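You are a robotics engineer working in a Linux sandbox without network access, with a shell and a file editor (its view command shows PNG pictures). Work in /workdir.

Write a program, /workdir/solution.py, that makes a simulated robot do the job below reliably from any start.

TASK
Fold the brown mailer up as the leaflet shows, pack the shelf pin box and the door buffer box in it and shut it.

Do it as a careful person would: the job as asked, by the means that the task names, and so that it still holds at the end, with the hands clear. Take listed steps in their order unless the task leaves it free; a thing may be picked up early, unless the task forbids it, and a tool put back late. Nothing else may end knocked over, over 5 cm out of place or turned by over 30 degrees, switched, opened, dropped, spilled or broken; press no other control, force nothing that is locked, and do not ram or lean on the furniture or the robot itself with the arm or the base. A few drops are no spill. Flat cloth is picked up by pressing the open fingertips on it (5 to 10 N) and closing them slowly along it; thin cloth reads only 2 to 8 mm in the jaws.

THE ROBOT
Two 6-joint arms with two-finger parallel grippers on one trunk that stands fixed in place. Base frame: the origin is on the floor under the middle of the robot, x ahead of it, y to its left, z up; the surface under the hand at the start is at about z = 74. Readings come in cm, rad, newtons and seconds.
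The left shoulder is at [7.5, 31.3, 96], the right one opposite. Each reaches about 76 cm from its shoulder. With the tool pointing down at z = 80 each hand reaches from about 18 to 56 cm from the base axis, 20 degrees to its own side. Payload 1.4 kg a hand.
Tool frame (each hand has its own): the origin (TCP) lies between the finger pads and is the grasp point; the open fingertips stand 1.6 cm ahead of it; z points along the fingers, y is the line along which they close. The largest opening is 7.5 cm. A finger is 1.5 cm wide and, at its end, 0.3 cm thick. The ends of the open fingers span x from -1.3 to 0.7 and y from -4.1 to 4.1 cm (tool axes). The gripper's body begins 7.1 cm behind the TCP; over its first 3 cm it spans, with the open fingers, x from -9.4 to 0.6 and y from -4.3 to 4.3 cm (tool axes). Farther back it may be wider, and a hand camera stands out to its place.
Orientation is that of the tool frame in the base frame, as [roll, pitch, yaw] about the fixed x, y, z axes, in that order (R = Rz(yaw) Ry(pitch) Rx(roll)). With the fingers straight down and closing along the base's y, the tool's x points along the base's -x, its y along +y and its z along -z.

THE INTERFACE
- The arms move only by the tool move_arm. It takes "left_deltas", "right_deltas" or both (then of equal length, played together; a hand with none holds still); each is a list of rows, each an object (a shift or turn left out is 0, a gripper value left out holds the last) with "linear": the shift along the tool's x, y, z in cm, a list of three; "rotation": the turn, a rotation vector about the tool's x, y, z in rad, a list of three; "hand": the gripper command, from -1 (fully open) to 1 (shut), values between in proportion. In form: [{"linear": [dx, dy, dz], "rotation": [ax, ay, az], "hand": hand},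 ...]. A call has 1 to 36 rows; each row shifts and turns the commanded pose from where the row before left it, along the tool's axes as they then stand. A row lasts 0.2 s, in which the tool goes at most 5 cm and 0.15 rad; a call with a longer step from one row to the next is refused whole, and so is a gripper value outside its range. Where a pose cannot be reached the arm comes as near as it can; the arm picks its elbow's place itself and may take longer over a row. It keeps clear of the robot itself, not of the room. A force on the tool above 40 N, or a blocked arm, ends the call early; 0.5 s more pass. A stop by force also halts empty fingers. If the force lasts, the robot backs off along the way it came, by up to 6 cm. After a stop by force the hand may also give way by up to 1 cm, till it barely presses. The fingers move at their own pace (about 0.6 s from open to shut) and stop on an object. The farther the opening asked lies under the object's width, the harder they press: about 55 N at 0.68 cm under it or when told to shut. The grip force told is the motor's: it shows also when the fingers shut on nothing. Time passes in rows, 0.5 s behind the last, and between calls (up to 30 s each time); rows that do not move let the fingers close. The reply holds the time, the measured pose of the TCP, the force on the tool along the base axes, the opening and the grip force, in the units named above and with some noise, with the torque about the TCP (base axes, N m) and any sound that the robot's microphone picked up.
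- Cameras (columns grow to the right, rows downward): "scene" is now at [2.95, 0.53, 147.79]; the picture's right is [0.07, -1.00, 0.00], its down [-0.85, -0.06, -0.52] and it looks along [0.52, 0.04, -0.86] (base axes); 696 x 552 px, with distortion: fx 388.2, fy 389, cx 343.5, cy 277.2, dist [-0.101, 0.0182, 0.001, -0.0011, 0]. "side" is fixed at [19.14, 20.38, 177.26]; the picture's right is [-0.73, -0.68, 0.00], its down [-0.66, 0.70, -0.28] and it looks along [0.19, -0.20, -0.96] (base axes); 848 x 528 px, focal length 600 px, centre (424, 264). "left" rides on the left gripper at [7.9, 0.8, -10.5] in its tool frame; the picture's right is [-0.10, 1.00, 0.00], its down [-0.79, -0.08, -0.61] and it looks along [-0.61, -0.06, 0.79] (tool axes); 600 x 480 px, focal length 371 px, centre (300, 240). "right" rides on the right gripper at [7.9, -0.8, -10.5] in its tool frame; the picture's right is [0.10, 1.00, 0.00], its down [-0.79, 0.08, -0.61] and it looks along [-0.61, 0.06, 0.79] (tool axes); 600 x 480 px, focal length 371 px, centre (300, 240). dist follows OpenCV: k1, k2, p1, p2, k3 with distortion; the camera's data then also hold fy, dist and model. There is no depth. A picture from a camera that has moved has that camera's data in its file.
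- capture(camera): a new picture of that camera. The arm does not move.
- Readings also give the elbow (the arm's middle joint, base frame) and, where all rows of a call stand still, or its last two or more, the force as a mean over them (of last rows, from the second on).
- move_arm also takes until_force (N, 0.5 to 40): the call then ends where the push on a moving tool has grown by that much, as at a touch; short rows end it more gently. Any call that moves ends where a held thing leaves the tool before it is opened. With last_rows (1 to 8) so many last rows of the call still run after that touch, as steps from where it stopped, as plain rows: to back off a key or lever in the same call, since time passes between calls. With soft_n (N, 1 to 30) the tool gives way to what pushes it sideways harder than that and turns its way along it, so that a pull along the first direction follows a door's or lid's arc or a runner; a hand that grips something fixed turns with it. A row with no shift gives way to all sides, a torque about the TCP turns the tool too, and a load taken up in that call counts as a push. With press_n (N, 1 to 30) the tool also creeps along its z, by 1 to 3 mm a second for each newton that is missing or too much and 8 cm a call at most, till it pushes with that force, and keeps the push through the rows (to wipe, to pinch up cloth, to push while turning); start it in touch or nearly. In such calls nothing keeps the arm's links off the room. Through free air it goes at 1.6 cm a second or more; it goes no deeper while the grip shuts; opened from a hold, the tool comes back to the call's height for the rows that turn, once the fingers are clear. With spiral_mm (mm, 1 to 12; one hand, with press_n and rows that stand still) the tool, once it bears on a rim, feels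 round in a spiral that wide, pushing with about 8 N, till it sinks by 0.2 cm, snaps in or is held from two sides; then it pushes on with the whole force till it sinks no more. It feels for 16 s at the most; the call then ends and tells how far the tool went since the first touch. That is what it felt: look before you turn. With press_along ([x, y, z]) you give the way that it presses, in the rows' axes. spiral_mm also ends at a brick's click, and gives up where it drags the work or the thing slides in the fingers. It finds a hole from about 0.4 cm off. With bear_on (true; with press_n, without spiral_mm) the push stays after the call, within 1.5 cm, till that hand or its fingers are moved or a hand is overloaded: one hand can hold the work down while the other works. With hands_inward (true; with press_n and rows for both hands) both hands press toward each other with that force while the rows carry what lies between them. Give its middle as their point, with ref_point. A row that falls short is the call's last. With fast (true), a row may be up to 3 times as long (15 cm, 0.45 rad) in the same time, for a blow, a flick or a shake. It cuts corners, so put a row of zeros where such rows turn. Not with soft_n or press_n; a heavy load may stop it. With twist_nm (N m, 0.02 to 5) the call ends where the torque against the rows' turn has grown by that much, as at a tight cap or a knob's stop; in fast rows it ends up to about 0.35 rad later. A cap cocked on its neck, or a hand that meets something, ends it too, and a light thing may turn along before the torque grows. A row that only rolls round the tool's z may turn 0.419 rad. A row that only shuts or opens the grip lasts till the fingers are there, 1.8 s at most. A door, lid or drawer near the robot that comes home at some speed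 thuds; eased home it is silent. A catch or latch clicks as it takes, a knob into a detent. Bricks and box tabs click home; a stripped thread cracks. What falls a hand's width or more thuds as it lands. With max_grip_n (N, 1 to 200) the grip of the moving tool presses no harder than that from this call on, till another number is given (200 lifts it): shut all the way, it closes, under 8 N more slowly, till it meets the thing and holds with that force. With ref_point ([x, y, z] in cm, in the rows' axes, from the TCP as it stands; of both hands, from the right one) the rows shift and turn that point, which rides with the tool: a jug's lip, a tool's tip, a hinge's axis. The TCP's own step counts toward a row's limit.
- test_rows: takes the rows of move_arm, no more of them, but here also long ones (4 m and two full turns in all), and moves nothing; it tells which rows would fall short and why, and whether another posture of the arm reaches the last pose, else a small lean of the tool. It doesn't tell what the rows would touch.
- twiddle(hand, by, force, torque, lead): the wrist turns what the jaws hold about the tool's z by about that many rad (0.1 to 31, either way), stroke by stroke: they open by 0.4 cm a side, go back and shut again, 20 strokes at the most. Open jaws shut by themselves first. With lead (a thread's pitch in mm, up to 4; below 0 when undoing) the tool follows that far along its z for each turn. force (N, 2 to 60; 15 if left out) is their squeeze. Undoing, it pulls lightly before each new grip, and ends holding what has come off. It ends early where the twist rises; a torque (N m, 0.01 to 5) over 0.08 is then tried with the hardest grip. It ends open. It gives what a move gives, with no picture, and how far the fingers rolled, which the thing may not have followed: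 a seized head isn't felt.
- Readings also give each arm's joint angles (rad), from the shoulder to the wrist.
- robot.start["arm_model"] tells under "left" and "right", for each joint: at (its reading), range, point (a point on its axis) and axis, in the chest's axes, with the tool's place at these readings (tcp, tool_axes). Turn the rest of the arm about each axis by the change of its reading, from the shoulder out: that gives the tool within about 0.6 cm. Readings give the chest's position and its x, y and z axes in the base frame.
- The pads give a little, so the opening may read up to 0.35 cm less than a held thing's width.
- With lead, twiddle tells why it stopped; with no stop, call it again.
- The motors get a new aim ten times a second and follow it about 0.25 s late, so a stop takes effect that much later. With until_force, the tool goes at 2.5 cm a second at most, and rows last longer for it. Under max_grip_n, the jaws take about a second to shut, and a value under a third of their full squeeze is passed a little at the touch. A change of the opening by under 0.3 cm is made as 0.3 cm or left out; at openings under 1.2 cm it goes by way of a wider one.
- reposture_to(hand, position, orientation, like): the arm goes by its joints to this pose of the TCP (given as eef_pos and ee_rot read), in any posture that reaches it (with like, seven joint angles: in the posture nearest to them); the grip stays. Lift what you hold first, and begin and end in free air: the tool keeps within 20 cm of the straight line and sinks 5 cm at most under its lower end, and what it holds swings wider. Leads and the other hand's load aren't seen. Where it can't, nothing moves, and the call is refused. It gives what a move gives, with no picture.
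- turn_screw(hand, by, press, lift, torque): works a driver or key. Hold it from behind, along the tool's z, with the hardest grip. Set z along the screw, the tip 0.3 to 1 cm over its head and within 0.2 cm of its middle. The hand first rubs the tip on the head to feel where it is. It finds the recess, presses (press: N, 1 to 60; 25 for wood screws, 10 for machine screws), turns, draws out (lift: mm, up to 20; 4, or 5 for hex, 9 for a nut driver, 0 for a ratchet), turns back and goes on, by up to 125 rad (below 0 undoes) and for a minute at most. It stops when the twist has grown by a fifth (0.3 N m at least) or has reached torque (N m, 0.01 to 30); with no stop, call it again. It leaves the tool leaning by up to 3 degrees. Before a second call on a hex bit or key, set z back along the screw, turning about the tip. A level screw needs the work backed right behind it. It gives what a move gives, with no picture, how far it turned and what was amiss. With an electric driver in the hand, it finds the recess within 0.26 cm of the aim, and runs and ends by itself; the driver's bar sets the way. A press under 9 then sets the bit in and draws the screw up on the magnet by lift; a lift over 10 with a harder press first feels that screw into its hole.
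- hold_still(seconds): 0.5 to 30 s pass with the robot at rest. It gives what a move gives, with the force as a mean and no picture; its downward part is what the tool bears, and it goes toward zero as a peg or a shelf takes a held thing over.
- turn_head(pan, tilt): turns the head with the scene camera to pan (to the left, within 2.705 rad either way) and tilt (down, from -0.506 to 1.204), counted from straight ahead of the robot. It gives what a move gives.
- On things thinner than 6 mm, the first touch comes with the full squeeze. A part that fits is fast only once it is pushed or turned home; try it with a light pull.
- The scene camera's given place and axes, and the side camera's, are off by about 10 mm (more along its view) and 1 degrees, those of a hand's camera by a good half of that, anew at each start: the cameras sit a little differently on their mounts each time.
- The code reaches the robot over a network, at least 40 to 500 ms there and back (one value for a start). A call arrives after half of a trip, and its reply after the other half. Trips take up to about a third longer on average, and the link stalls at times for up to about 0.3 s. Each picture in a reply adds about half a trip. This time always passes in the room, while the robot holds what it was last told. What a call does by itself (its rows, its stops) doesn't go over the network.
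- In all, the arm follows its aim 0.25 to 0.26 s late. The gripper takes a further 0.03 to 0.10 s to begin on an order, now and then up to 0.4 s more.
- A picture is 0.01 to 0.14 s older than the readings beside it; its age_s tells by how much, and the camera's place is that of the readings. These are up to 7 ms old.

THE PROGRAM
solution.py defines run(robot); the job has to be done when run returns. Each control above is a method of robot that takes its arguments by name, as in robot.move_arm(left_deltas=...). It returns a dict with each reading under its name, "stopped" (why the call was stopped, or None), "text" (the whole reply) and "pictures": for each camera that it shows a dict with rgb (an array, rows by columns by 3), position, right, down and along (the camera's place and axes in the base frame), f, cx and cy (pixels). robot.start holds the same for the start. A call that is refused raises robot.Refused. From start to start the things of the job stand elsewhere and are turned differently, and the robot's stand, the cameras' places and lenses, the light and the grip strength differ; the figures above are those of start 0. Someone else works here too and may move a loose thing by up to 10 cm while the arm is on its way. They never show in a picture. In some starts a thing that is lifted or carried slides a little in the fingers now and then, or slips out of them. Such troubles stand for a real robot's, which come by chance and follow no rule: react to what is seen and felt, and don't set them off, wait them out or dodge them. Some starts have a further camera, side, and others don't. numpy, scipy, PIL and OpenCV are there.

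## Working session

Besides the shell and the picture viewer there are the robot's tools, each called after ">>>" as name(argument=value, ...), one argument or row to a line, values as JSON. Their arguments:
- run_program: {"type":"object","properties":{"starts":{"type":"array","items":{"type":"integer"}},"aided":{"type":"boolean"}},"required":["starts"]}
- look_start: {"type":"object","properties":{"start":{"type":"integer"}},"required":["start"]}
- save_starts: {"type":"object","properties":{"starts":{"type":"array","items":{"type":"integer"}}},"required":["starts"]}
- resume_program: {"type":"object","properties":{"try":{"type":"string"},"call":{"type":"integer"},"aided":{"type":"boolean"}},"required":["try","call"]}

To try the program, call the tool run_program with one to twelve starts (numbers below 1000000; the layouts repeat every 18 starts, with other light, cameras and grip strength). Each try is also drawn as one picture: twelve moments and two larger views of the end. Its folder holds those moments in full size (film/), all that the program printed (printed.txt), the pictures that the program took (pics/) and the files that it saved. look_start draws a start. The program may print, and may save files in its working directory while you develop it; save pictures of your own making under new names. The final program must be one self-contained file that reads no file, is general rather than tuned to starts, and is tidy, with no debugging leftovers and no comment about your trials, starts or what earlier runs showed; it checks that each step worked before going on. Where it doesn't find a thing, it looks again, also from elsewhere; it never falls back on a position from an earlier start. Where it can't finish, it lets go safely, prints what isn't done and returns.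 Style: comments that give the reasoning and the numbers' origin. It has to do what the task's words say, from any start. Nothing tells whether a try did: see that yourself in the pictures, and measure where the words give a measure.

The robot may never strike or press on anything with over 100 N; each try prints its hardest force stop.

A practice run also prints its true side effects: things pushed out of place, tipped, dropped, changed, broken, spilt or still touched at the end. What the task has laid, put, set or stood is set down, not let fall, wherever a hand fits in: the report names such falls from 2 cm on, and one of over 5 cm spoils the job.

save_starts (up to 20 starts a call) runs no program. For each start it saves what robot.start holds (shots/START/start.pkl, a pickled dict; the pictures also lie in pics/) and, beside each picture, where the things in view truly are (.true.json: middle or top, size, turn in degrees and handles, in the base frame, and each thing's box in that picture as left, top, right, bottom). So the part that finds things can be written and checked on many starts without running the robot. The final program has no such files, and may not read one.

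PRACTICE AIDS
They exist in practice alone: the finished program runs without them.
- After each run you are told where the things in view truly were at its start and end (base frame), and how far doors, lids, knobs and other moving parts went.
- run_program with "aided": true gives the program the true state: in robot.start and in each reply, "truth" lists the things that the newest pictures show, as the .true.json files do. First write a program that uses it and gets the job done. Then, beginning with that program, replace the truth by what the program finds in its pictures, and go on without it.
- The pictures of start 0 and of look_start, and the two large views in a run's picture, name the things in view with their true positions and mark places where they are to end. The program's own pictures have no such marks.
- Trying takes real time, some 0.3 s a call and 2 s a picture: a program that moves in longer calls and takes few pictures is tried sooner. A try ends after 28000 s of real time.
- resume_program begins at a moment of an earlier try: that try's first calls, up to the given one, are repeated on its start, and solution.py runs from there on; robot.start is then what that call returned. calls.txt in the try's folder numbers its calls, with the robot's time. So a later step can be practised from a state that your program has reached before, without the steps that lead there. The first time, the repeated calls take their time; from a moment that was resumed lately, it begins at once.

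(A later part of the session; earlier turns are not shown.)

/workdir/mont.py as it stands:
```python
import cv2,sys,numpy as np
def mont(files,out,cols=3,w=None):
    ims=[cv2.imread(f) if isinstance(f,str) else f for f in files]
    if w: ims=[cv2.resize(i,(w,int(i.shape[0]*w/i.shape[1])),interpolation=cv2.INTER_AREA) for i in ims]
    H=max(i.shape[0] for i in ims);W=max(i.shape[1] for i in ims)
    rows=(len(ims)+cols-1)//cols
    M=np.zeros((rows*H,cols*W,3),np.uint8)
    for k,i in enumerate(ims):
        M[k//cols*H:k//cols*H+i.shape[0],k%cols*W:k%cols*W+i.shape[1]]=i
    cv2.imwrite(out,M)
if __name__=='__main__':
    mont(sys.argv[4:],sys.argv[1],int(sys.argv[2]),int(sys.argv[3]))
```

>>> run_program(
  starts=[467667,788474,975004,286658,114710,865861,949596,333058,763985,873820,528240,53751],
)

```text
start 467667: the program ran to its end; ended at 1054 s after 365 calls; force stops 0; side effects: none; picture: runs/098_start467667/film.png
truly, at the start (base frame, cm): brown mailer middle [26.9, 11.8, 74.1], turned -107.0 degrees; shelf pin box middle [42.6, 38.3, 74.9], turned 132.0 degrees; brown mailer inside top [27.3, 11.7, 74.3], turned -107.0 degrees; door buffer box middle [53.5, -11.9, 74.9], turned -132.0 degrees; brown mailer left inner wall middle [32.9, 31.8, 74.1], turned to 0.0 degrees (shut 90.0, open 0.0); brown mailer left wall top middle [32.0, 28.6, 74.1], turned to 0.0 degrees (shut 90.0, open 0.0); brown mailer left outer wall middle [31.0, 25.2, 74.1], turned to 0.0 degrees (shut 90.0, open 0.0); brown mailer left front ear middle [21.5, 27.5, 74.1], turned to -0.0 degrees (shut 90.0, open 0.0); brown mailer left back ear middle [40.1, 21.9, 74.1], turned to 0.0 degrees (shut 90.0, open 0.0); brown mailer left lid wing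 middle [49.2, 17.7, 74.1], turned to 0.0 degrees (shut 90.0, open 0.0); brown mailer front wall middle [17.6, 14.6, 74.1], turned to 0.0 degrees (shut 90.0, open 0.0); brown mailer back wall middle [36.3, 9.0, 74.1], turned to -0.0 degrees (shut 90.0, open 0.0); brown mailer lid middle [45.5, 6.2, 74.1], turned to -0.0 degrees (shut 90.0, open 0.0); brown mailer right inner wall middle [20.9, -8.2, 74.1], turned to 0.0 degrees (shut 90.0, open 0.0); brown mailer right outer wall middle [22.9, -1.6, 74.1], turned to 0.0 degrees (shut 90.0, open 0.0); brown mailer right wall top middle [21.9, -4.9, 74.1], turned to 0.0 degrees (shut 90.0, open 0.0)
truly, at the end (base frame, cm): brown mailer middle [43.9, 1.0, 74.1], turned -85.0 degrees; shelf pin box middle [43.8, 5.1, 75.2], turned -175.0 degrees; brown mailer inside top [44.3, 1.1, 74.3], turned -85.0 degrees; door buffer box middle [44.9, -3.1, 75.2], turned -174.0 degrees
truly, parts that move: brown mailer left inner wall turns from 90 (shut) to 0 (open) degrees: 0 at the start, 0 to 106.5 on the way, 89.2 at the end; brown mailer left wall top turns from 90 (shut) to 0 (open) degrees: 0 at the start, -0.1 to 98.2 on the way, 90.1 at the end; brown mailer left outer wall turns from 90 (shut) to 0 (open) degrees: 0 at the start, 0 to 90.4 on the way, 89.6 at the end; brown mailer left front ear turns from 90 (shut) to 0 (open) degrees: -0 at the start, -24.3 to 154.9 on the way, 89.6 at the end; brown mailer left back ear turns from 90 (shut) to 0 (open) degrees: 0 at the start, -19.5 to 157.8 on the way, 89.6 at the end; brown mailer left lid wing turns from 90 (shut) to 0 (open) degrees: 0 at the start, 0 to 162.5 on the way, 89.8 at the end; brown mailer front wall turns from 90 (shut) to 0 (open) degrees: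 0 at the start, 0 to 145.1 on the way, 89.3 at the end; brown mailer back wall turns from 90 (shut) to 0 (open) degrees: -0 at the start, -0 to 143.3 on the way, 91.1 at the end
The mailer is folded, packed and shut.

start 788474: the program ran to its end; ended at 990 s after 373 calls; force stops 0; side effects: none; picture: runs/098_start788474/film.png
truly, at the start (base frame, cm): brown mailer middle [31.2, -2.2, 74.1], turned -110.0 degrees; shelf pin box middle [52.4, 49.0, 74.9], turned -168.0 degrees; brown mailer inside top [31.6, -2.3, 74.3], turned -110.0 degrees; door buffer box middle [55.1, -27.5, 74.9], turned -85.0 degrees; brown mailer right inner wall middle [24.2, -21.9, 74.1], turned to 0.0 degrees (shut 90.0, open 0.0); brown mailer right wall top middle [25.3, -18.7, 74.1], turned to 0.0 degrees (shut 90.0, open 0.0); brown mailer right back ear middle [35.8, -18.1, 74.1], turned to 0.0 degrees (shut 90.0, open 0.0); brown mailer right outer wall middle [26.5, -15.4, 74.1], turned to 0.0 degrees (shut 90.0, open 0.0); brown mailer left inner wall middle [38.2, 17.5, 74.1], turned to 0.0 degrees (shut 90.0, open 0.0); brown mailer left front ear middle [26.6, 13.8, 74.1], turned to -0.0 degrees (shut 90.0, open 0.0); brown mailer right lid wing middle [45.6, -20.1, 74.1], turned to 0.0 degrees (shut 90.0, open 0.0); brown mailer left wall top middle [37.1, 14.3, 74.1], turned to 0.0 degrees (shut 90.0, open 0.0); brown mailer right front ear middle [17.6, -11.6, 74.1], turned to -0.0 degrees (shut 90.0, open 0.0); brown mailer left outer wall middle [35.9, 11.0, 74.1], turned to 0.0 degrees (shut 90.0, open 0.0)
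truly, at the end (base frame, cm): brown mailer middle [42.3, -0.8, 74.1], turned -88.0 degrees; shelf pin box middle [42.7, 2.9, 75.2], turned -179.0 degrees; brown mailer inside top [42.7, -0.8, 74.3], turned -88.0 degrees; door buffer box middle [42.5, -5.2, 75.2], turned 1.0 degrees; brown mailer left wall top middle [42.0, 9.7, 80.4], turned to 93.7 degrees (shut 90.0, open 0.0)
truly, parts that move: brown mailer right inner wall turns from 90 (shut) to 0 (open) degrees: 0 at the start, 0 to 110.4 on the way, 90 at the end; brown mailer right wall top turns from 90 (shut) to 0 (open) degrees: 0 at the start, -0.1 to 98.3 on the way, 89.3 at the end; brown mailer right back ear turns from 90 (shut) to 0 (open) degrees: 0 at the start, -19.1 to 150.3 on the way, 89.6 at the end; brown mailer right outer wall turns from 90 (shut) to 0 (open) degrees: 0 at the start, 0 to 90.4 on the way, 89.6 at the end; brown mailer left inner wall turns from 90 (shut) to 0 (open) degrees: 0 at the start, 0 to 104.5 on the way, 85.6 at the end; brown mailer left front ear turns from 90 (shut) to 0 (open) degrees: -0 at the start, -25.4 to 161 on the way, 89.6 at the end; brown mailer right lid wing turns from 90 (shut) to 0 (open) degrees: 0 at the start, 0 to 167.6 on the way, 92.3 at the end; brown mailer left wall top turns from 90 (shut) to 0 (open) degrees: 0 at the start, -0.1 to 99.1 on the way, 93.7 at the end
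The mailer is folded, packed and shut.

start 975004: the program ran to its end; ended at 1068 s after 381 calls; force stops 0; side effects: none; picture: runs/098_start975004/film.png
truly, at the start (base frame, cm): brown mailer middle [35.1, -3.2, 74.1], turned -76.0 degrees; shelf pin box middle [34.5, 32.6, 74.9], turned -167.0 degrees; brown mailer inside top [35.5, -3.1, 74.3], turned -76.0 degrees; door buffer box middle [50.1, -38.7, 74.9], turned -131.0 degrees; brown mailer left front ear middle [22.6, 7.6, 74.1], turned to -0.0 degrees (shut 90.0, open 0.0); brown mailer left outer wall middle [31.8, 10.4, 74.1], turned to 0.0 degrees (shut 90.0, open 0.0); brown mailer left wall top middle [31.0, 13.8, 74.1], turned to 0.0 degrees (shut 90.0, open 0.0); brown mailer left inner wall middle [30.2, 17.1, 74.1], turned to 0.0 degrees (shut 90.0, open 0.0); brown mailer front wall middle [25.6, -5.5, 74.1], turned to 0.0 degrees (shut 90.0, open 0.0); brown mailer left back ear middle [41.4, 12.1, 74.1], turned to 0.0 degrees (shut 90.0, open 0.0); brown mailer back wall middle [44.7, -0.9, 74.1], turned to -0.0 degrees (shut 90.0, open 0.0); brown mailer left lid wing middle [51.3, 13.1, 74.1], turned to 0.0 degrees (shut 90.0, open 0.0); brown mailer right front ear middle [28.9, -18.6, 74.1], turned to -0.0 degrees (shut 90.0, open 0.0); brown mailer right outer wall middle [38.4, -16.8, 74.1], turned to 0.0 degrees (shut 90.0, open 0.0); brown mailer lid middle [54.0, 1.3, 74.1], turned to -0.0 degrees (shut 90.0, open 0.0); brown mailer right inner wall middle [40.1, -23.6, 74.1], turned to 0.0 degrees (shut 90.0, open 0.0)
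truly, at the end (base frame, cm): brown mailer middle [40.8, 0.3, 74.1], turned -86.0 degrees; shelf pin box middle [41.0, 4.3, 75.2], turned -177.0 degrees; brown mailer inside top [41.2, 0.3, 74.3], turned -86.0 degrees; door buffer box middle [41.2, -3.8, 75.2], turned -176.0 degrees; brown mailer left wall top middle [40.0, 10.8, 80.4], turned to 91.4 degrees (shut 90.0, open 0.0); brown mailer left front ear middle [36.3, 10.5, 77.2], turned to 89.6 degrees (shut 90.0, open 0.0)
truly, parts that move: brown mailer left front ear turns from 90 (shut) to 0 (open) degrees: -0 at the start, -19.1 to 157.4 on the way, 89.6 at the end; brown mailer left outer wall turns from 90 (shut) to 0 (open) degrees: 0 at the start, 0 to 90.4 on the way, 89.6 at the end; brown mailer left wall top turns from 90 (shut) to 0 (open) degrees: 0 at the start, -0.1 to 99.4 on the way, 91.4 at the end; brown mailer left inner wall turns from 90 (shut) to 0 (open) degrees: 0 at the start, 0 to 104.5 on the way, 88 at the end; brown mailer front wall turns from 90 (shut) to 0 (open) degrees: 0 at the start, 0 to 143.2 on the way, 89.3 at the end; brown mailer left back ear turns from 90 (shut) to 0 (open) degrees: 0 at the start, 0 to 157 on the way, 89.6 at the end; brown mailer back wall turns from 90 (shut) to 0 (open) degrees: -0 at the start, -0 to 133.7 on the way, 91.1 at the end; brown mailer left lid wing turns from 90 (shut) to 0 (open) degrees: 0 at the start, 0 to 165.4 on the way, 91.5 at the end
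The mailer is folded, packed and shut.

start 286658: the program ran to its end; ended at 1123 s after 380 calls; force stops 0; side effects: none; picture: runs/098_start286658/film.png
truly, at the start (base frame, cm): brown mailer middle [41.6, 3.2, 74.1], turned -67.0 degrees; shelf pin box middle [49.6, 35.2, 74.9], turned 164.0 degrees; brown mailer inside top [41.9, 3.3, 74.3], turned -67.0 degrees; door buffer box middle [36.0, -30.4, 74.9], turned 176.0 degrees; brown mailer right front ear middle [37.9, -13.0, 74.1], turned to -0.0 degrees (shut 90.0, open 0.0); brown mailer front wall middle [32.6, -0.7, 74.1], turned to 0.0 degrees (shut 90.0, open 0.0); brown mailer right outer wall middle [47.0, -9.7, 74.1], turned to 0.0 degrees (shut 90.0, open 0.0); brown mailer right wall top middle [48.4, -13.0, 74.1], turned to 0.0 degrees (shut 90.0, open 0.0); brown mailer right inner wall middle [49.7, -16.1, 74.1], turned to 0.0 degrees (shut 90.0, open 0.0); brown mailer left front ear middle [27.4, 11.8, 74.1], turned to -0.0 degrees (shut 90.0, open 0.0); brown mailer right back ear middle [55.7, -5.5, 74.1], turned to 0.0 degrees (shut 90.0, open 0.0); brown mailer back wall middle [50.6, 7.0, 74.1], turned to -0.0 degrees (shut 90.0, open 0.0); brown mailer left outer wall middle [36.1, 16.0, 74.1], turned to 0.0 degrees (shut 90.0, open 0.0); brown mailer left wall top middle [34.8, 19.3, 74.1], turned to 0.0 degrees (shut 90.0, open 0.0); brown mailer left inner wall middle [33.4, 22.4, 74.1], turned to 0.0 degrees (shut 90.0, open 0.0); brown mailer left back ear middle [45.2, 19.3, 74.1], turned to 0.0 degrees (shut 90.0, open 0.0)
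truly, at the end (base frame, cm): brown mailer middle [42.0, 0.8, 74.1], turned -88.0 degrees; shelf pin box middle [41.9, 4.6, 75.2], turned -179.0 degrees; brown mailer inside top [42.4, 0.8, 74.3], turned -88.0 degrees; door buffer box middle [42.4, -3.5, 75.2], turned -178.0 degrees
truly, parts that move: brown mailer right front ear turns from 90 (shut) to 0 (open) degrees: -0 at the start, -24.1 to 149.3 on the way, 89.6 at the end; brown mailer front wall turns from 90 (shut) to 0 (open) degrees: 0 at the start, 0 to 145 on the way, 89.4 at the end; brown mailer right outer wall turns from 90 (shut) to 0 (open) degrees: 0 at the start, 0 to 90.4 on the way, 89.6 at the end; brown mailer right wall top turns from 90 (shut) to 0 (open) degrees: 0 at the start, -0.1 to 99.2 on the way, 89.9 at the end; brown mailer right inner wall turns from 90 (shut) to 0 (open) degrees: 0 at the start, 0 to 109.1 on the way, 89.4 at the end; brown mailer left front ear turns from 90 (shut) to 0 (open) degrees: -0 at the start, -24.1 to 156.9 on the way, 89.6 at the end; brown mailer right back ear turns from 90 (shut) to 0 (open) degrees: 0 at the start, -21 to 152 on the way, 89.6 at the end; brown mailer back wall turns from 90 (shut) to 0 (open) degrees: -0 at the start, -0 to 143.9 on the way, 91 at the end
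The mailer is folded, packed and shut.

start 114710: the program ran to its end; ended at 1034 s after 388 calls; force stops 0; side effects: none; picture: runs/098_start114710/film.png
truly, at the start (base frame, cm): brown mailer middle [44.7, -1.2, 74.1], turned -120.0 degrees; shelf pin box middle [39.1, 25.2, 74.9], turned -150.0 degrees; brown mailer inside top [45.0, -1.4, 74.3], turned -120.0 degrees; door buffer box middle [52.2, -43.8, 74.9], turned -13.0 degrees; brown mailer front wall middle [36.2, 3.8, 74.1], turned to 0.0 degrees (shut 90.0, open 0.0); brown mailer left front ear middle [43.2, 15.4, 74.1], turned to -0.0 degrees (shut 90.0, open 0.0); brown mailer right front ear middle [29.5, -7.9, 74.1], turned to -0.0 degrees (shut 90.0, open 0.0); brown mailer left outer wall middle [51.8, 10.9, 74.1], turned to 0.0 degrees (shut 90.0, open 0.0); brown mailer right inner wall middle [34.1, -19.2, 74.1], turned to 0.0 degrees (shut 90.0, open 0.0); brown mailer right wall top middle [35.8, -16.2, 74.1], turned to 0.0 degrees (shut 90.0, open 0.0); brown mailer right outer wall middle [37.6, -13.2, 74.1], turned to 0.0 degrees (shut 90.0, open 0.0); brown mailer left wall top middle [53.5, 13.9, 74.1], turned to 0.0 degrees (shut 90.0, open 0.0); brown mailer left inner wall middle [55.3, 16.9, 74.1], turned to 0.0 degrees (shut 90.0, open 0.0); brown mailer right back ear middle [46.2, -17.7, 74.1], turned to 0.0 degrees (shut 90.0, open 0.0); brown mailer back wall middle [53.1, -6.1, 74.1], turned to -0.0 degrees (shut 90.0, open 0.0); brown mailer left back ear middle [59.8, 5.6, 74.1], turned to 0.0 degrees (shut 90.0, open 0.0)
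truly, at the end (base frame, cm): brown mailer middle [43.7, -0.4, 74.1], turned -86.0 degrees; shelf pin box middle [44.0, 3.8, 75.2], turned -177.0 degrees; brown mailer inside top [44.1, -0.3, 74.3], turned -86.0 degrees; door buffer box middle [44.3, -4.9, 75.2], turned 3.0 degrees
truly, parts that move: brown mailer front wall turns from 90 (shut) to 0 (open) degrees: 0 at the start, 0 to 145.5 on the way, 89.3 at the end; brown mailer left front ear turns from 90 (shut) to 0 (open) degrees: -0 at the start, -25.3 to 159.2 on the way, 89.6 at the end; brown mailer right front ear turns from 90 (shut) to 0 (open) degrees: -0 at the start, -25.3 to 152.2 on the way, 89.6 at the end; brown mailer left outer wall turns from 90 (shut) to 0 (open) degrees: 0 at the start, 0 to 90.4 on the way, 89.6 at the end; brown mailer right inner wall turns from 90 (shut) to 0 (open) degrees: 0 at the start, 0 to 110.6 on the way, 89.3 at the end; brown mailer right wall top turns from 90 (shut) to 0 (open) degrees: 0 at the start, -0.1 to 98.8 on the way, 90 at the end; brown mailer right outer wall turns from 90 (shut) to 0 (open) degrees: 0 at the start, 0 to 90.4 on the way, 89.6 at the end; brown mailer left wall top turns from 90 (shut) to 0 (open) degrees: 0 at the start, -0.1 to 98.7 on the way, 91.1 at the end
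The mailer is folded, packed and shut.

start 865861: the program ran to its end; ended at 1033 s after 381 calls; force stops 0; side effects: none; picture: runs/098_start865861/film.png
truly, at the start (base frame, cm): brown mailer middle [27.5, -1.4, 74.1], turned -115.0 degrees; shelf pin box middle [29.2, 27.7, 74.9], turned -56.0 degrees; brown mailer inside top [27.9, -1.6, 74.3], turned -115.0 degrees; door buffer box middle [51.0, -36.2, 74.9], turned -132.0 degrees; brown mailer left outer wall middle [33.4, 11.3, 74.1], turned to 0.0 degrees (shut 90.0, open 0.0); brown mailer left wall top middle [34.8, 14.4, 74.1], turned to 0.0 degrees (shut 90.0, open 0.0); brown mailer left front ear middle [24.4, 14.9, 74.1], turned to -0.0 degrees (shut 90.0, open 0.0); brown mailer left inner wall middle [36.3, 17.6, 74.1], turned to 0.0 degrees (shut 90.0, open 0.0); brown mailer left back ear middle [41.9, 6.8, 74.1], turned to 0.0 degrees (shut 90.0, open 0.0); brown mailer front wall middle [18.6, 2.7, 74.1], turned to 0.0 degrees (shut 90.0, open 0.0); brown mailer back wall middle [36.4, -5.5, 74.1], turned to -0.0 degrees (shut 90.0, open 0.0); brown mailer left lid wing middle [50.4, 1.3, 74.1], turned to 0.0 degrees (shut 90.0, open 0.0); brown mailer lid middle [45.1, -9.6, 74.1], turned to -0.0 degrees (shut 90.0, open 0.0); brown mailer right outer wall middle [21.6, -14.1, 74.1], turned to 0.0 degrees (shut 90.0, open 0.0); brown mailer right back ear middle [30.6, -17.7, 74.1], turned to 0.0 degrees (shut 90.0, open 0.0); brown mailer right wall top middle [20.2, -17.3, 74.1], turned to 0.0 degrees (shut 90.0, open 0.0)
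truly, at the end (base frame, cm): brown mailer middle [42.9, 1.2, 74.1], turned -84.0 degrees; shelf pin box middle [42.8, 5.3, 75.2], turned 6.0 degrees; brown mailer inside top [43.3, 1.2, 74.3], turned -84.0 degrees; door buffer box middle [43.7, -3.0, 75.2], turned -174.0 degrees; brown mailer left wall top middle [41.7, 11.7, 80.5], turned to 89.9 degrees (shut 90.0, open 0.0)
truly, parts that move: brown mailer left outer wall turns from 90 (shut) to 0 (open) degrees: 0 at the start, 0 to 90.5 on the way, 89.6 at the end; brown mailer left wall top turns from 90 (shut) to 0 (open) degrees: 0 at the start, -0.1 to 99.1 on the way, 89.9 at the end; brown mailer left front ear turns from 90 (shut) to 0 (open) degrees: -0 at the start, -25.8 to 159.8 on the way, 89.6 at the end; brown mailer left inner wall turns from 90 (shut) to 0 (open) degrees: 0 at the start, 0 to 107 on the way, 89.5 at the end; brown mailer left back ear turns from 90 (shut) to 0 (open) degrees: 0 at the start, -9.7 to 160.7 on the way, 89.6 at the end; brown mailer front wall turns from 90 (shut) to 0 (open) degrees: 0 at the start, 0 to 145.6 on the way, 89.3 at the end; brown mailer back wall turns from 90 (shut) to 0 (open) degrees: -0 at the start, -0 to 139.5 on the way, 91.1 at the end; brown mailer left lid wing turns from 90 (shut) to 0 (open) degrees: 0 at the start, 0 to 165.9 on the way, 90.9 at the end
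The mailer is folded, packed and shut.

start 949596: the program ran to its end; ended at 1147 s after 424 calls; force stops 0; side effects: none; picture: runs/098_start949596/film.png
truly, at the start (base frame, cm): brown mailer middle [43.3, -4.9, 74.1], turned 108.0 degrees; shelf pin box middle [27.4, 28.9, 74.9], turned 1.0 degrees; brown mailer inside top [42.9, -5.0, 74.3], turned 108.0 degrees; door buffer box middle [62.9, -28.6, 74.9], turned -90.0 degrees; brown mailer right inner wall middle [36.8, 15.0, 74.1], turned to 0.0 degrees (shut 90.0, open 0.0); brown mailer right wall top middle [37.9, 11.7, 74.1], turned to 0.0 degrees (shut 90.0, open 0.0); brown mailer right back ear middle [29.9, 4.9, 74.1], turned to 0.0 degrees (shut 90.0, open 0.0); brown mailer right outer wall middle [39.0, 8.4, 74.1], turned to 0.0 degrees (shut 90.0, open 0.0); brown mailer right lid wing middle [20.9, 0.5, 74.1], turned to 0.0 degrees (shut 90.0, open 0.0); brown mailer right front ear middle [48.3, 10.9, 74.1], turned to -0.0 degrees (shut 90.0, open 0.0); brown mailer back wall middle [34.0, -7.9, 74.1], turned to -0.0 degrees (shut 90.0, open 0.0); brown mailer lid middle [24.8, -10.9, 74.1], turned to 0.0 degrees (shut 90.0, open 0.0); brown mailer front wall middle [52.6, -1.8, 74.1], turned to 0.0 degrees (shut 90.0, open 0.0); brown mailer tuck flap middle [16.0, -13.8, 74.1], turned to -0.0 degrees (shut 90.0, open 0.0); brown mailer left lid wing middle [28.4, -22.4, 74.1], turned to 0.0 degrees (shut 90.0, open 0.0); brown mailer left back ear middle [38.3, -20.7, 74.1], turned to 0.0 degrees (shut 90.0, open 0.0)
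truly, at the end (base frame, cm): brown mailer middle [42.1, -0.8, 74.1], turned -90.0 degrees; shelf pin box middle [42.6, 2.9, 75.2], turned -1.0 degrees; brown mailer inside top [42.5, -0.8, 74.3], turned -90.0 degrees; door buffer box middle [42.5, -5.1, 75.2], turned -1.0 degrees
truly, parts that move: brown mailer right inner wall turns from 90 (shut) to 0 (open) degrees: 0 at the start, 0 to 106.1 on the way, 89.2 at the end; brown mailer right wall top turns from 90 (shut) to 0 (open) degrees: 0 at the start, -0.1 to 99.3 on the way, 90.2 at the end; brown mailer right back ear turns from 90 (shut) to 0 (open) degrees: 0 at the start, -4.1 to 151.6 on the way, 89.6 at the end; brown mailer right outer wall turns from 90 (shut) to 0 (open) degrees: 0 at the start, 0 to 90.4 on the way, 89.6 at the end; brown mailer right lid wing turns from 90 (shut) to 0 (open) degrees: 0 at the start, 0 to 167 on the way, 91.6 at the end; brown mailer right front ear turns from 90 (shut) to 0 (open) degrees: -0 at the start, -23.2 to 149.4 on the way, 89.6 at the end; brown mailer back wall turns from 90 (shut) to 0 (open) degrees: -0 at the start, -0.1 to 136.7 on the way, 91.1 at the end; brown mailer lid turns from 90 (shut) to 0 (open) degrees: 0 at the start, -74 to 90.8 on the way, 90.8 at the end
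The mailer is folded, packed and shut.

start 333058: the program ran to its end; ended at 1079 s after 365 calls; force stops 0; side effects: none; picture: runs/098_start333058/film.png
truly, at the start (base frame, cm): brown mailer middle [30.3, -1.3, 74.1], turned -91.0 degrees; shelf pin box middle [39.8, 30.0, 74.9], turned -76.0 degrees; brown mailer inside top [30.7, -1.3, 74.3], turned -91.0 degrees; door buffer box middle [21.1, -36.4, 74.9], turned 23.0 degrees; brown mailer right outer wall middle [29.9, -15.3, 74.1], turned to 0.0 degrees (shut 90.0, open 0.0); brown mailer right wall top middle [29.8, -18.8, 74.1], turned to 0.0 degrees (shut 90.0, open 0.0); brown mailer right inner wall middle [29.7, -22.2, 74.1], turned to 0.0 degrees (shut 90.0, open 0.0); brown mailer right back ear middle [39.6, -15.0, 74.1], turned to 0.0 degrees (shut 90.0, open 0.0); brown mailer right front ear middle [20.3, -14.5, 74.1], turned to -0.0 degrees (shut 90.0, open 0.0); brown mailer left outer wall middle [30.6, 12.7, 74.1], turned to 0.0 degrees (shut 90.0, open 0.0); brown mailer left front ear middle [20.9, 12.4, 74.1], turned to -0.0 degrees (shut 90.0, open 0.0); brown mailer left wall top middle [30.7, 16.2, 74.1], turned to 0.0 degrees (shut 90.0, open 0.0); brown mailer left inner wall middle [30.8, 19.6, 74.1], turned to 0.0 degrees (shut 90.0, open 0.0); brown mailer front wall middle [20.5, -1.0, 74.1], turned to 0.0 degrees (shut 90.0, open 0.0); brown mailer left back ear middle [40.3, 12.0, 74.1], turned to 0.0 degrees (shut 90.0, open 0.0); brown mailer back wall middle [40.1, -1.5, 74.1], turned to -0.0 degrees (shut 90.0, open 0.0)
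truly, at the end (base frame, cm): brown mailer middle [43.3, -0.6, 74.1], turned -89.0 degrees; shelf pin box middle [43.7, 3.5, 75.2], turned -180.0 degrees; brown mailer inside top [43.7, -0.6, 74.3], turned -89.0 degrees; door buffer box middle [43.6, -4.9, 75.2], turned 0.0 degrees
truly, parts that move: brown mailer right outer wall turns from 90 (shut) to 0 (open) degrees: 0 at the start, 0 to 90.4 on the way, 89.6 at the end; brown mailer right wall top turns from 90 (shut) to 0 (open) degrees: 0 at the start, -0.1 to 97.4 on the way, 90 at the end; brown mailer right inner wall turns from 90 (shut) to 0 (open) degrees: 0 at the start, 0 to 104.6 on the way, 89.4 at the end; brown mailer right back ear turns from 90 (shut) to 0 (open) degrees: 0 at the start, -14.1 to 151.6 on the way, 89.6 at the end; brown mailer right front ear turns from 90 (shut) to 0 (open) degrees: -0 at the start, -26.3 to 152.2 on the way, 89.6 at the end; brown mailer left outer wall turns from 90 (shut) to 0 (open) degrees: 0 at the start, 0 to 90.4 on the way, 89.6 at the end; brown mailer left front ear turns from 90 (shut) to 0 (open) degrees: -0 at the start, -26.3 to 157.1 on the way, 89.6 at the end; brown mailer left wall top turns from 90 (shut) to 0 (open) degrees: 0 at the start, -0.1 to 98.8 on the way, 89.6 at the end
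The mailer is folded, packed and shut.

start 763985: the program ran to its end; ended at 1027 s after 376 calls; force stops 0; side effects: none; picture: runs/098_start763985/film.png
truly, at the start (base frame, cm): brown mailer middle [33.2, -1.3, 74.1], turned -87.0 degrees; shelf pin box middle [29.4, 31.2, 74.9], turned 13.0 degrees; brown mailer inside top [33.6, -1.2, 74.3], turned -87.0 degrees; door buffer box middle [28.2, -37.7, 74.9], turned 40.0 degrees; brown mailer left outer wall middle [32.4, 12.7, 74.1], turned to 0.0 degrees (shut 90.0, open 0.0); brown mailer left wall top middle [32.2, 16.2, 74.1], turned to 0.0 degrees (shut 90.0, open 0.0); brown mailer left front ear middle [22.8, 11.6, 74.1], turned to -0.0 degrees (shut 90.0, open 0.0); brown mailer left inner wall middle [32.0, 19.6, 74.1], turned to 0.0 degrees (shut 90.0, open 0.0); brown mailer left back ear middle [42.1, 12.8, 74.1], turned to 0.0 degrees (shut 90.0, open 0.0); brown mailer front wall middle [23.5, -1.8, 74.1], turned to 0.0 degrees (shut 90.0, open 0.0); brown mailer back wall middle [43.0, -0.7, 74.1], turned to -0.0 degrees (shut 90.0, open 0.0); brown mailer right outer wall middle [34.1, -15.2, 74.1], turned to 0.0 degrees (shut 90.0, open 0.0); brown mailer right front ear middle [24.4, -15.3, 74.1], turned to -0.0 degrees (shut 90.0, open 0.0); brown mailer right wall top middle [34.3, -18.7, 74.1], turned to 0.0 degrees (shut 90.0, open 0.0); brown mailer right inner wall middle [34.5, -22.1, 74.1], turned to 0.0 degrees (shut 90.0, open 0.0); brown mailer left lid wing middle [52.1, 12.0, 74.1], turned to 0.0 degrees (shut 90.0, open 0.0)
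truly, at the end (base frame, cm): brown mailer middle [42.2, 0.6, 74.1], turned -84.0 degrees; shelf pin box middle [42.2, 4.3, 75.2], turned 5.0 degrees; brown mailer inside top [42.6, 0.6, 74.3], turned -84.0 degrees; door buffer box middle [42.7, -3.7, 75.2], turned 6.0 degrees; brown mailer left wall top middle [41.1, 11.0, 80.5], turned to 90.1 degrees (shut 90.0, open 0.0)
truly, parts that move: brown mailer left outer wall turns from 90 (shut) to 0 (open) degrees: 0 at the start, 0 to 90.4 on the way, 89.6 at the end; brown mailer left wall top turns from 90 (shut) to 0 (open) degrees: 0 at the start, -0.1 to 98.7 on the way, 90.1 at the end; brown mailer left front ear turns from 90 (shut) to 0 (open) degrees: -0 at the start, -18.7 to 160.7 on the way, 89.6 at the end; brown mailer left inner wall turns from 90 (shut) to 0 (open) degrees: 0 at the start, 0 to 109.4 on the way, 89.3 at the end; brown mailer left back ear turns from 90 (shut) to 0 (open) degrees: 0 at the start, -11.2 to 153 on the way, 89.6 at the end; brown mailer front wall turns from 90 (shut) to 0 (open) degrees: 0 at the start, 0 to 143 on the way, 89.2 at the end; brown mailer back wall turns from 90 (shut) to 0 (open) degrees: -0 at the start, -0 to 140.2 on the way, 91.1 at the end; brown mailer right outer wall turns from 90 (shut) to 0 (open) degrees: 0 at the start, 0 to 90.4 on the way, 89.6 at the end
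The mailer is folded, packed and shut.

start 873820: the program ran to its end; ended at 1162 s after 381 calls; force stops 0; side effects: none; picture: runs/098_start873820/film.png
truly, at the start (base frame, cm): brown mailer middle [42.7, 14.4, 74.1], turned -114.0 degrees; shelf pin box middle [60.9, 42.1, 74.9], turned 161.0 degrees; brown mailer inside top [43.1, 14.3, 74.3], turned -114.0 degrees; door buffer box middle [36.4, -20.1, 74.9], turned 111.0 degrees; brown mailer right inner wall middle [34.2, -4.7, 74.1], turned to 0.0 degrees (shut 90.0, open 0.0); brown mailer right wall top middle [35.6, -1.5, 74.1], turned to 0.0 degrees (shut 90.0, open 0.0); brown mailer right front ear middle [28.4, 6.1, 74.1], turned to -0.0 degrees (shut 90.0, open 0.0); brown mailer right outer wall middle [37.0, 1.6, 74.1], turned to 0.0 degrees (shut 90.0, open 0.0); brown mailer right back ear middle [46.1, -1.8, 74.1], turned to 0.0 degrees (shut 90.0, open 0.0); brown mailer front wall middle [33.8, 18.4, 74.1], turned to 0.0 degrees (shut 90.0, open 0.0); brown mailer left front ear middle [39.4, 30.7, 74.1], turned to -0.0 degrees (shut 90.0, open 0.0); brown mailer right lid wing middle [55.7, -4.6, 74.1], turned to 0.0 degrees (shut 90.0, open 0.0); brown mailer back wall middle [51.7, 10.4, 74.1], turned to -0.0 degrees (shut 90.0, open 0.0); brown mailer left inner wall middle [51.2, 33.5, 74.1], turned to 0.0 degrees (shut 90.0, open 0.0); brown mailer left wall top middle [49.8, 30.4, 74.1], turned to 0.0 degrees (shut 90.0, open 0.0); brown mailer left outer wall middle [48.4, 27.2, 74.1], turned to 0.0 degrees (shut 90.0, open 0.0)
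truly, at the end (base frame, cm): brown mailer middle [40.8, 0.2, 74.1], turned -84.0 degrees; shelf pin box middle [41.0, 4.0, 75.2], turned -174.0 degrees; door buffer box middle [41.6, -4.1, 75.2], turned -174.0 degrees; brown mailer left wall top middle [39.6, 10.6, 80.4], turned to 92.0 degrees (shut 90.0, open 0.0); brown mailer left front ear middle [36.0, 10.2, 77.2], turned to 89.6 degrees (shut 90.0, open 0.0)
truly, parts that move: brown mailer right inner wall turns from 90 (shut) to 0 (open) degrees: 0 at the start, 0 to 108.9 on the way, 90.2 at the end; brown mailer right wall top turns from 90 (shut) to 0 (open) degrees: 0 at the start, -0.1 to 94.9 on the way, 89.2 at the end; brown mailer right front ear turns from 90 (shut) to 0 (open) degrees: -0 at the start, -19 to 149.5 on the way, 89.6 at the end; brown mailer right outer wall turns from 90 (shut) to 0 (open) degrees: 0 at the start, 0 to 90.4 on the way, 89.6 at the end; brown mailer right back ear turns from 90 (shut) to 0 (open) degrees: 0 at the start, -12.9 to 150 on the way, 89.6 at the end; brown mailer front wall turns from 90 (shut) to 0 (open) degrees: 0 at the start, 0 to 143.1 on the way, 89.2 at the end; brown mailer left front ear turns from 90 (shut) to 0 (open) degrees: -0 at the start, -19 to 161.3 on the way, 89.6 at the end; brown mailer right lid wing turns from 90 (shut) to 0 (open) degrees: 0 at the start, 0 to 165.3 on the way, 91.4 at the end
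The mailer is folded, packed and shut.

start 528240: the program ran to its end; ended at 1005 s after 365 calls; force stops 0; side effects: none; picture: runs/098_start528240/film.png
truly, at the start (base frame, cm): brown mailer middle [35.7, -10.3, 74.1], turned -105.0 degrees; shelf pin box middle [51.7, 14.7, 74.9], turned 178.0 degrees; brown mailer inside top [36.1, -10.4, 74.3], turned -105.0 degrees; door buffer box middle [43.6, -47.1, 74.9], turned 145.0 degrees; brown mailer right outer wall middle [32.1, -23.8, 74.1], turned to 0.0 degrees (shut 90.0, open 0.0); brown mailer right wall top middle [31.2, -27.2, 74.1], turned to 0.0 degrees (shut 90.0, open 0.0); brown mailer right inner wall middle [30.3, -30.5, 74.1], turned to 0.0 degrees (shut 90.0, open 0.0); brown mailer right front ear middle [22.9, -20.8, 74.1], turned to -0.0 degrees (shut 90.0, open 0.0); brown mailer right back ear middle [41.6, -25.8, 74.1], turned to 0.0 degrees (shut 90.0, open 0.0); brown mailer front wall middle [26.2, -7.8, 74.1], turned to 0.0 degrees (shut 90.0, open 0.0); brown mailer back wall middle [45.2, -12.8, 74.1], turned to -0.0 degrees (shut 90.0, open 0.0); brown mailer right lid wing middle [51.6, -27.0, 74.1], turned to 0.0 degrees (shut 90.0, open 0.0); brown mailer lid middle [54.5, -15.3, 74.1], turned to -0.0 degrees (shut 90.0, open 0.0); brown mailer left outer wall middle [39.3, 3.2, 74.1], turned to 0.0 degrees (shut 90.0, open 0.0); brown mailer left front ear middle [29.8, 5.2, 74.1], turned to -0.0 degrees (shut 90.0, open 0.0); brown mailer left back ear middle [48.5, 0.3, 74.1], turned to 0.0 degrees (shut 90.0, open 0.0)
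truly, at the end (base frame, cm): brown mailer middle [44.4, 0.6, 74.1], turned -87.0 degrees; shelf pin box middle [44.6, 4.6, 75.2], turned -177.0 degrees; brown mailer inside top [44.8, 0.6, 74.3], turned -87.0 degrees; door buffer box middle [44.7, -3.7, 75.2], turned -177.0 degrees
truly, parts that move: brown mailer right outer wall turns from 90 (shut) to 0 (open) degrees: 0 at the start, 0 to 90.4 on the way, 89.6 at the end; brown mailer right wall top turns from 90 (shut) to 0 (open) degrees: 0 at the start, -0.1 to 98.9 on the way, 90.1 at the end; brown mailer right inner wall turns from 90 (shut) to 0 (open) degrees: 0 at the start, 0 to 109.1 on the way, 89.3 at the end; brown mailer right front ear turns from 90 (shut) to 0 (open) degrees: -0 at the start, -21.8 to 150.1 on the way, 89.6 at the end; brown mailer right back ear turns from 90 (shut) to 0 (open) degrees: 0 at the start, -14.3 to 152.1 on the way, 89.6 at the end; brown mailer front wall turns from 90 (shut) to 0 (open) degrees: 0 at the start, 0 to 144.2 on the way, 89.5 at the end; brown mailer back wall turns from 90 (shut) to 0 (open) degrees: -0 at the start, -0 to 141.7 on the way, 90.9 at the end; brown mailer right lid wing turns from 90 (shut) to 0 (open) degrees: 0 at the start, 0 to 164.9 on the way, 90.8 at the end
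The mailer is folded, packed and shut.

start 53751: the program ran to its end; ended at 1007 s after 380 calls; force stops 0; side effects: none; picture: runs/098_start53751/film.png
truly, at the start (base frame, cm): brown mailer middle [44.5, 13.1, 74.1], turned -78.0 degrees; shelf pin box middle [53.0, 47.8, 74.9], turned 116.0 degrees; brown mailer inside top [44.9, 13.2, 74.3], turned -78.0 degrees; door buffer box middle [44.9, -29.7, 74.9], turned -117.0 degrees; brown mailer left inner wall middle [40.2, 33.6, 74.1], turned to 0.0 degrees (shut 90.0, open 0.0); brown mailer left wall top middle [40.9, 30.2, 74.1], turned to 0.0 degrees (shut 90.0, open 0.0); brown mailer left front ear middle [32.3, 24.3, 74.1], turned to -0.0 degrees (shut 90.0, open 0.0); brown mailer left outer wall middle [41.6, 26.8, 74.1], turned to 0.0 degrees (shut 90.0, open 0.0); brown mailer right inner wall middle [48.9, -7.4, 74.1], turned to 0.0 degrees (shut 90.0, open 0.0)
truly, at the end (base frame, cm): brown mailer middle [42.0, 0.6, 74.1], turned -90.0 degrees; shelf pin box middle [42.6, 4.9, 75.2], turned 179.0 degrees; brown mailer inside top [42.4, 0.6, 74.3], turned -90.0 degrees; door buffer box middle [42.2, -3.4, 75.2], turned 179.0 degrees; brown mailer left wall top middle [42.1, 11.1, 80.5], turned to 90.3 degrees (shut 90.0, open 0.0); brown mailer left front ear middle [38.4, 11.1, 77.2], turned to 89.6 degrees (shut 90.0, open 0.0)
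truly, parts that move: brown mailer left inner wall turns from 90 (shut) to 0 (open) degrees: 0 at the start, 0 to 105.1 on the way, 89 at the end; brown mailer left wall top turns from 90 (shut) to 0 (open) degrees: 0 at the start, -0.1 to 99.2 on the way, 90.3 at the end; brown mailer left front ear turns from 90 (shut) to 0 (open) degrees: -0 at the start, -13.9 to 156.9 on the way, 89.6 at the end; brown mailer left outer wall turns from 90 (shut) to 0 (open) degrees: 0 at the start, 0 to 90.4 on the way, 89.6 at the end; brown mailer right inner wall turns from 90 (shut) to 0 (open) degrees: 0 at the start, 0 to 102.6 on the way, 88.5 at the end; brown mailer left back ear turns from 90 (shut) to 0 (open) degrees: 0 at the start, -10 to 155.3 on the way, 89.6 at the end; brown mailer front wall turns from 90 (shut) to 0 (open) degrees: 0 at the start, 0 to 141.5 on the way, 89.2 at the end; brown mailer back wall turns from 90 (shut) to 0 (open) degrees: -0 at the start, -0 to 139.7 on the way, 91.1 at the end
The mailer is folded, packed and shut.
```

```bash
cd /workdir && cp solution.py old/solution_run98.py && md5sum solution.py runs/098_start53751/solution.py && cat runs/098_*/printed.txt | sort | uniq -c && python3 - <<'X'
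import cv2,glob
from mont import mont
ims=[]
for r in sorted(glob.glob('runs/098_*')):
    f=sorted(glob.glob(r+'/film/*.png'))[-1]; im=cv2.imread(f); h,w=im.shape[:2]
    im=cv2.resize(im[int(h*.36):int(h*.68),int(w*.34):int(w*.66)],(240,190)); cv2.putText(im,r[14:],(3,15),0,0.5,(0,0,255)); ims.append(im)
mont(ims,'v/ends98.png',4)
X
```

```text
0bfea8995b35ca8e104f5591eb620038  solution.py
0bfea8995b35ca8e104f5591eb620038  runs/098_start53751/solution.py
     12 The mailer is folded, packed and shut.
```

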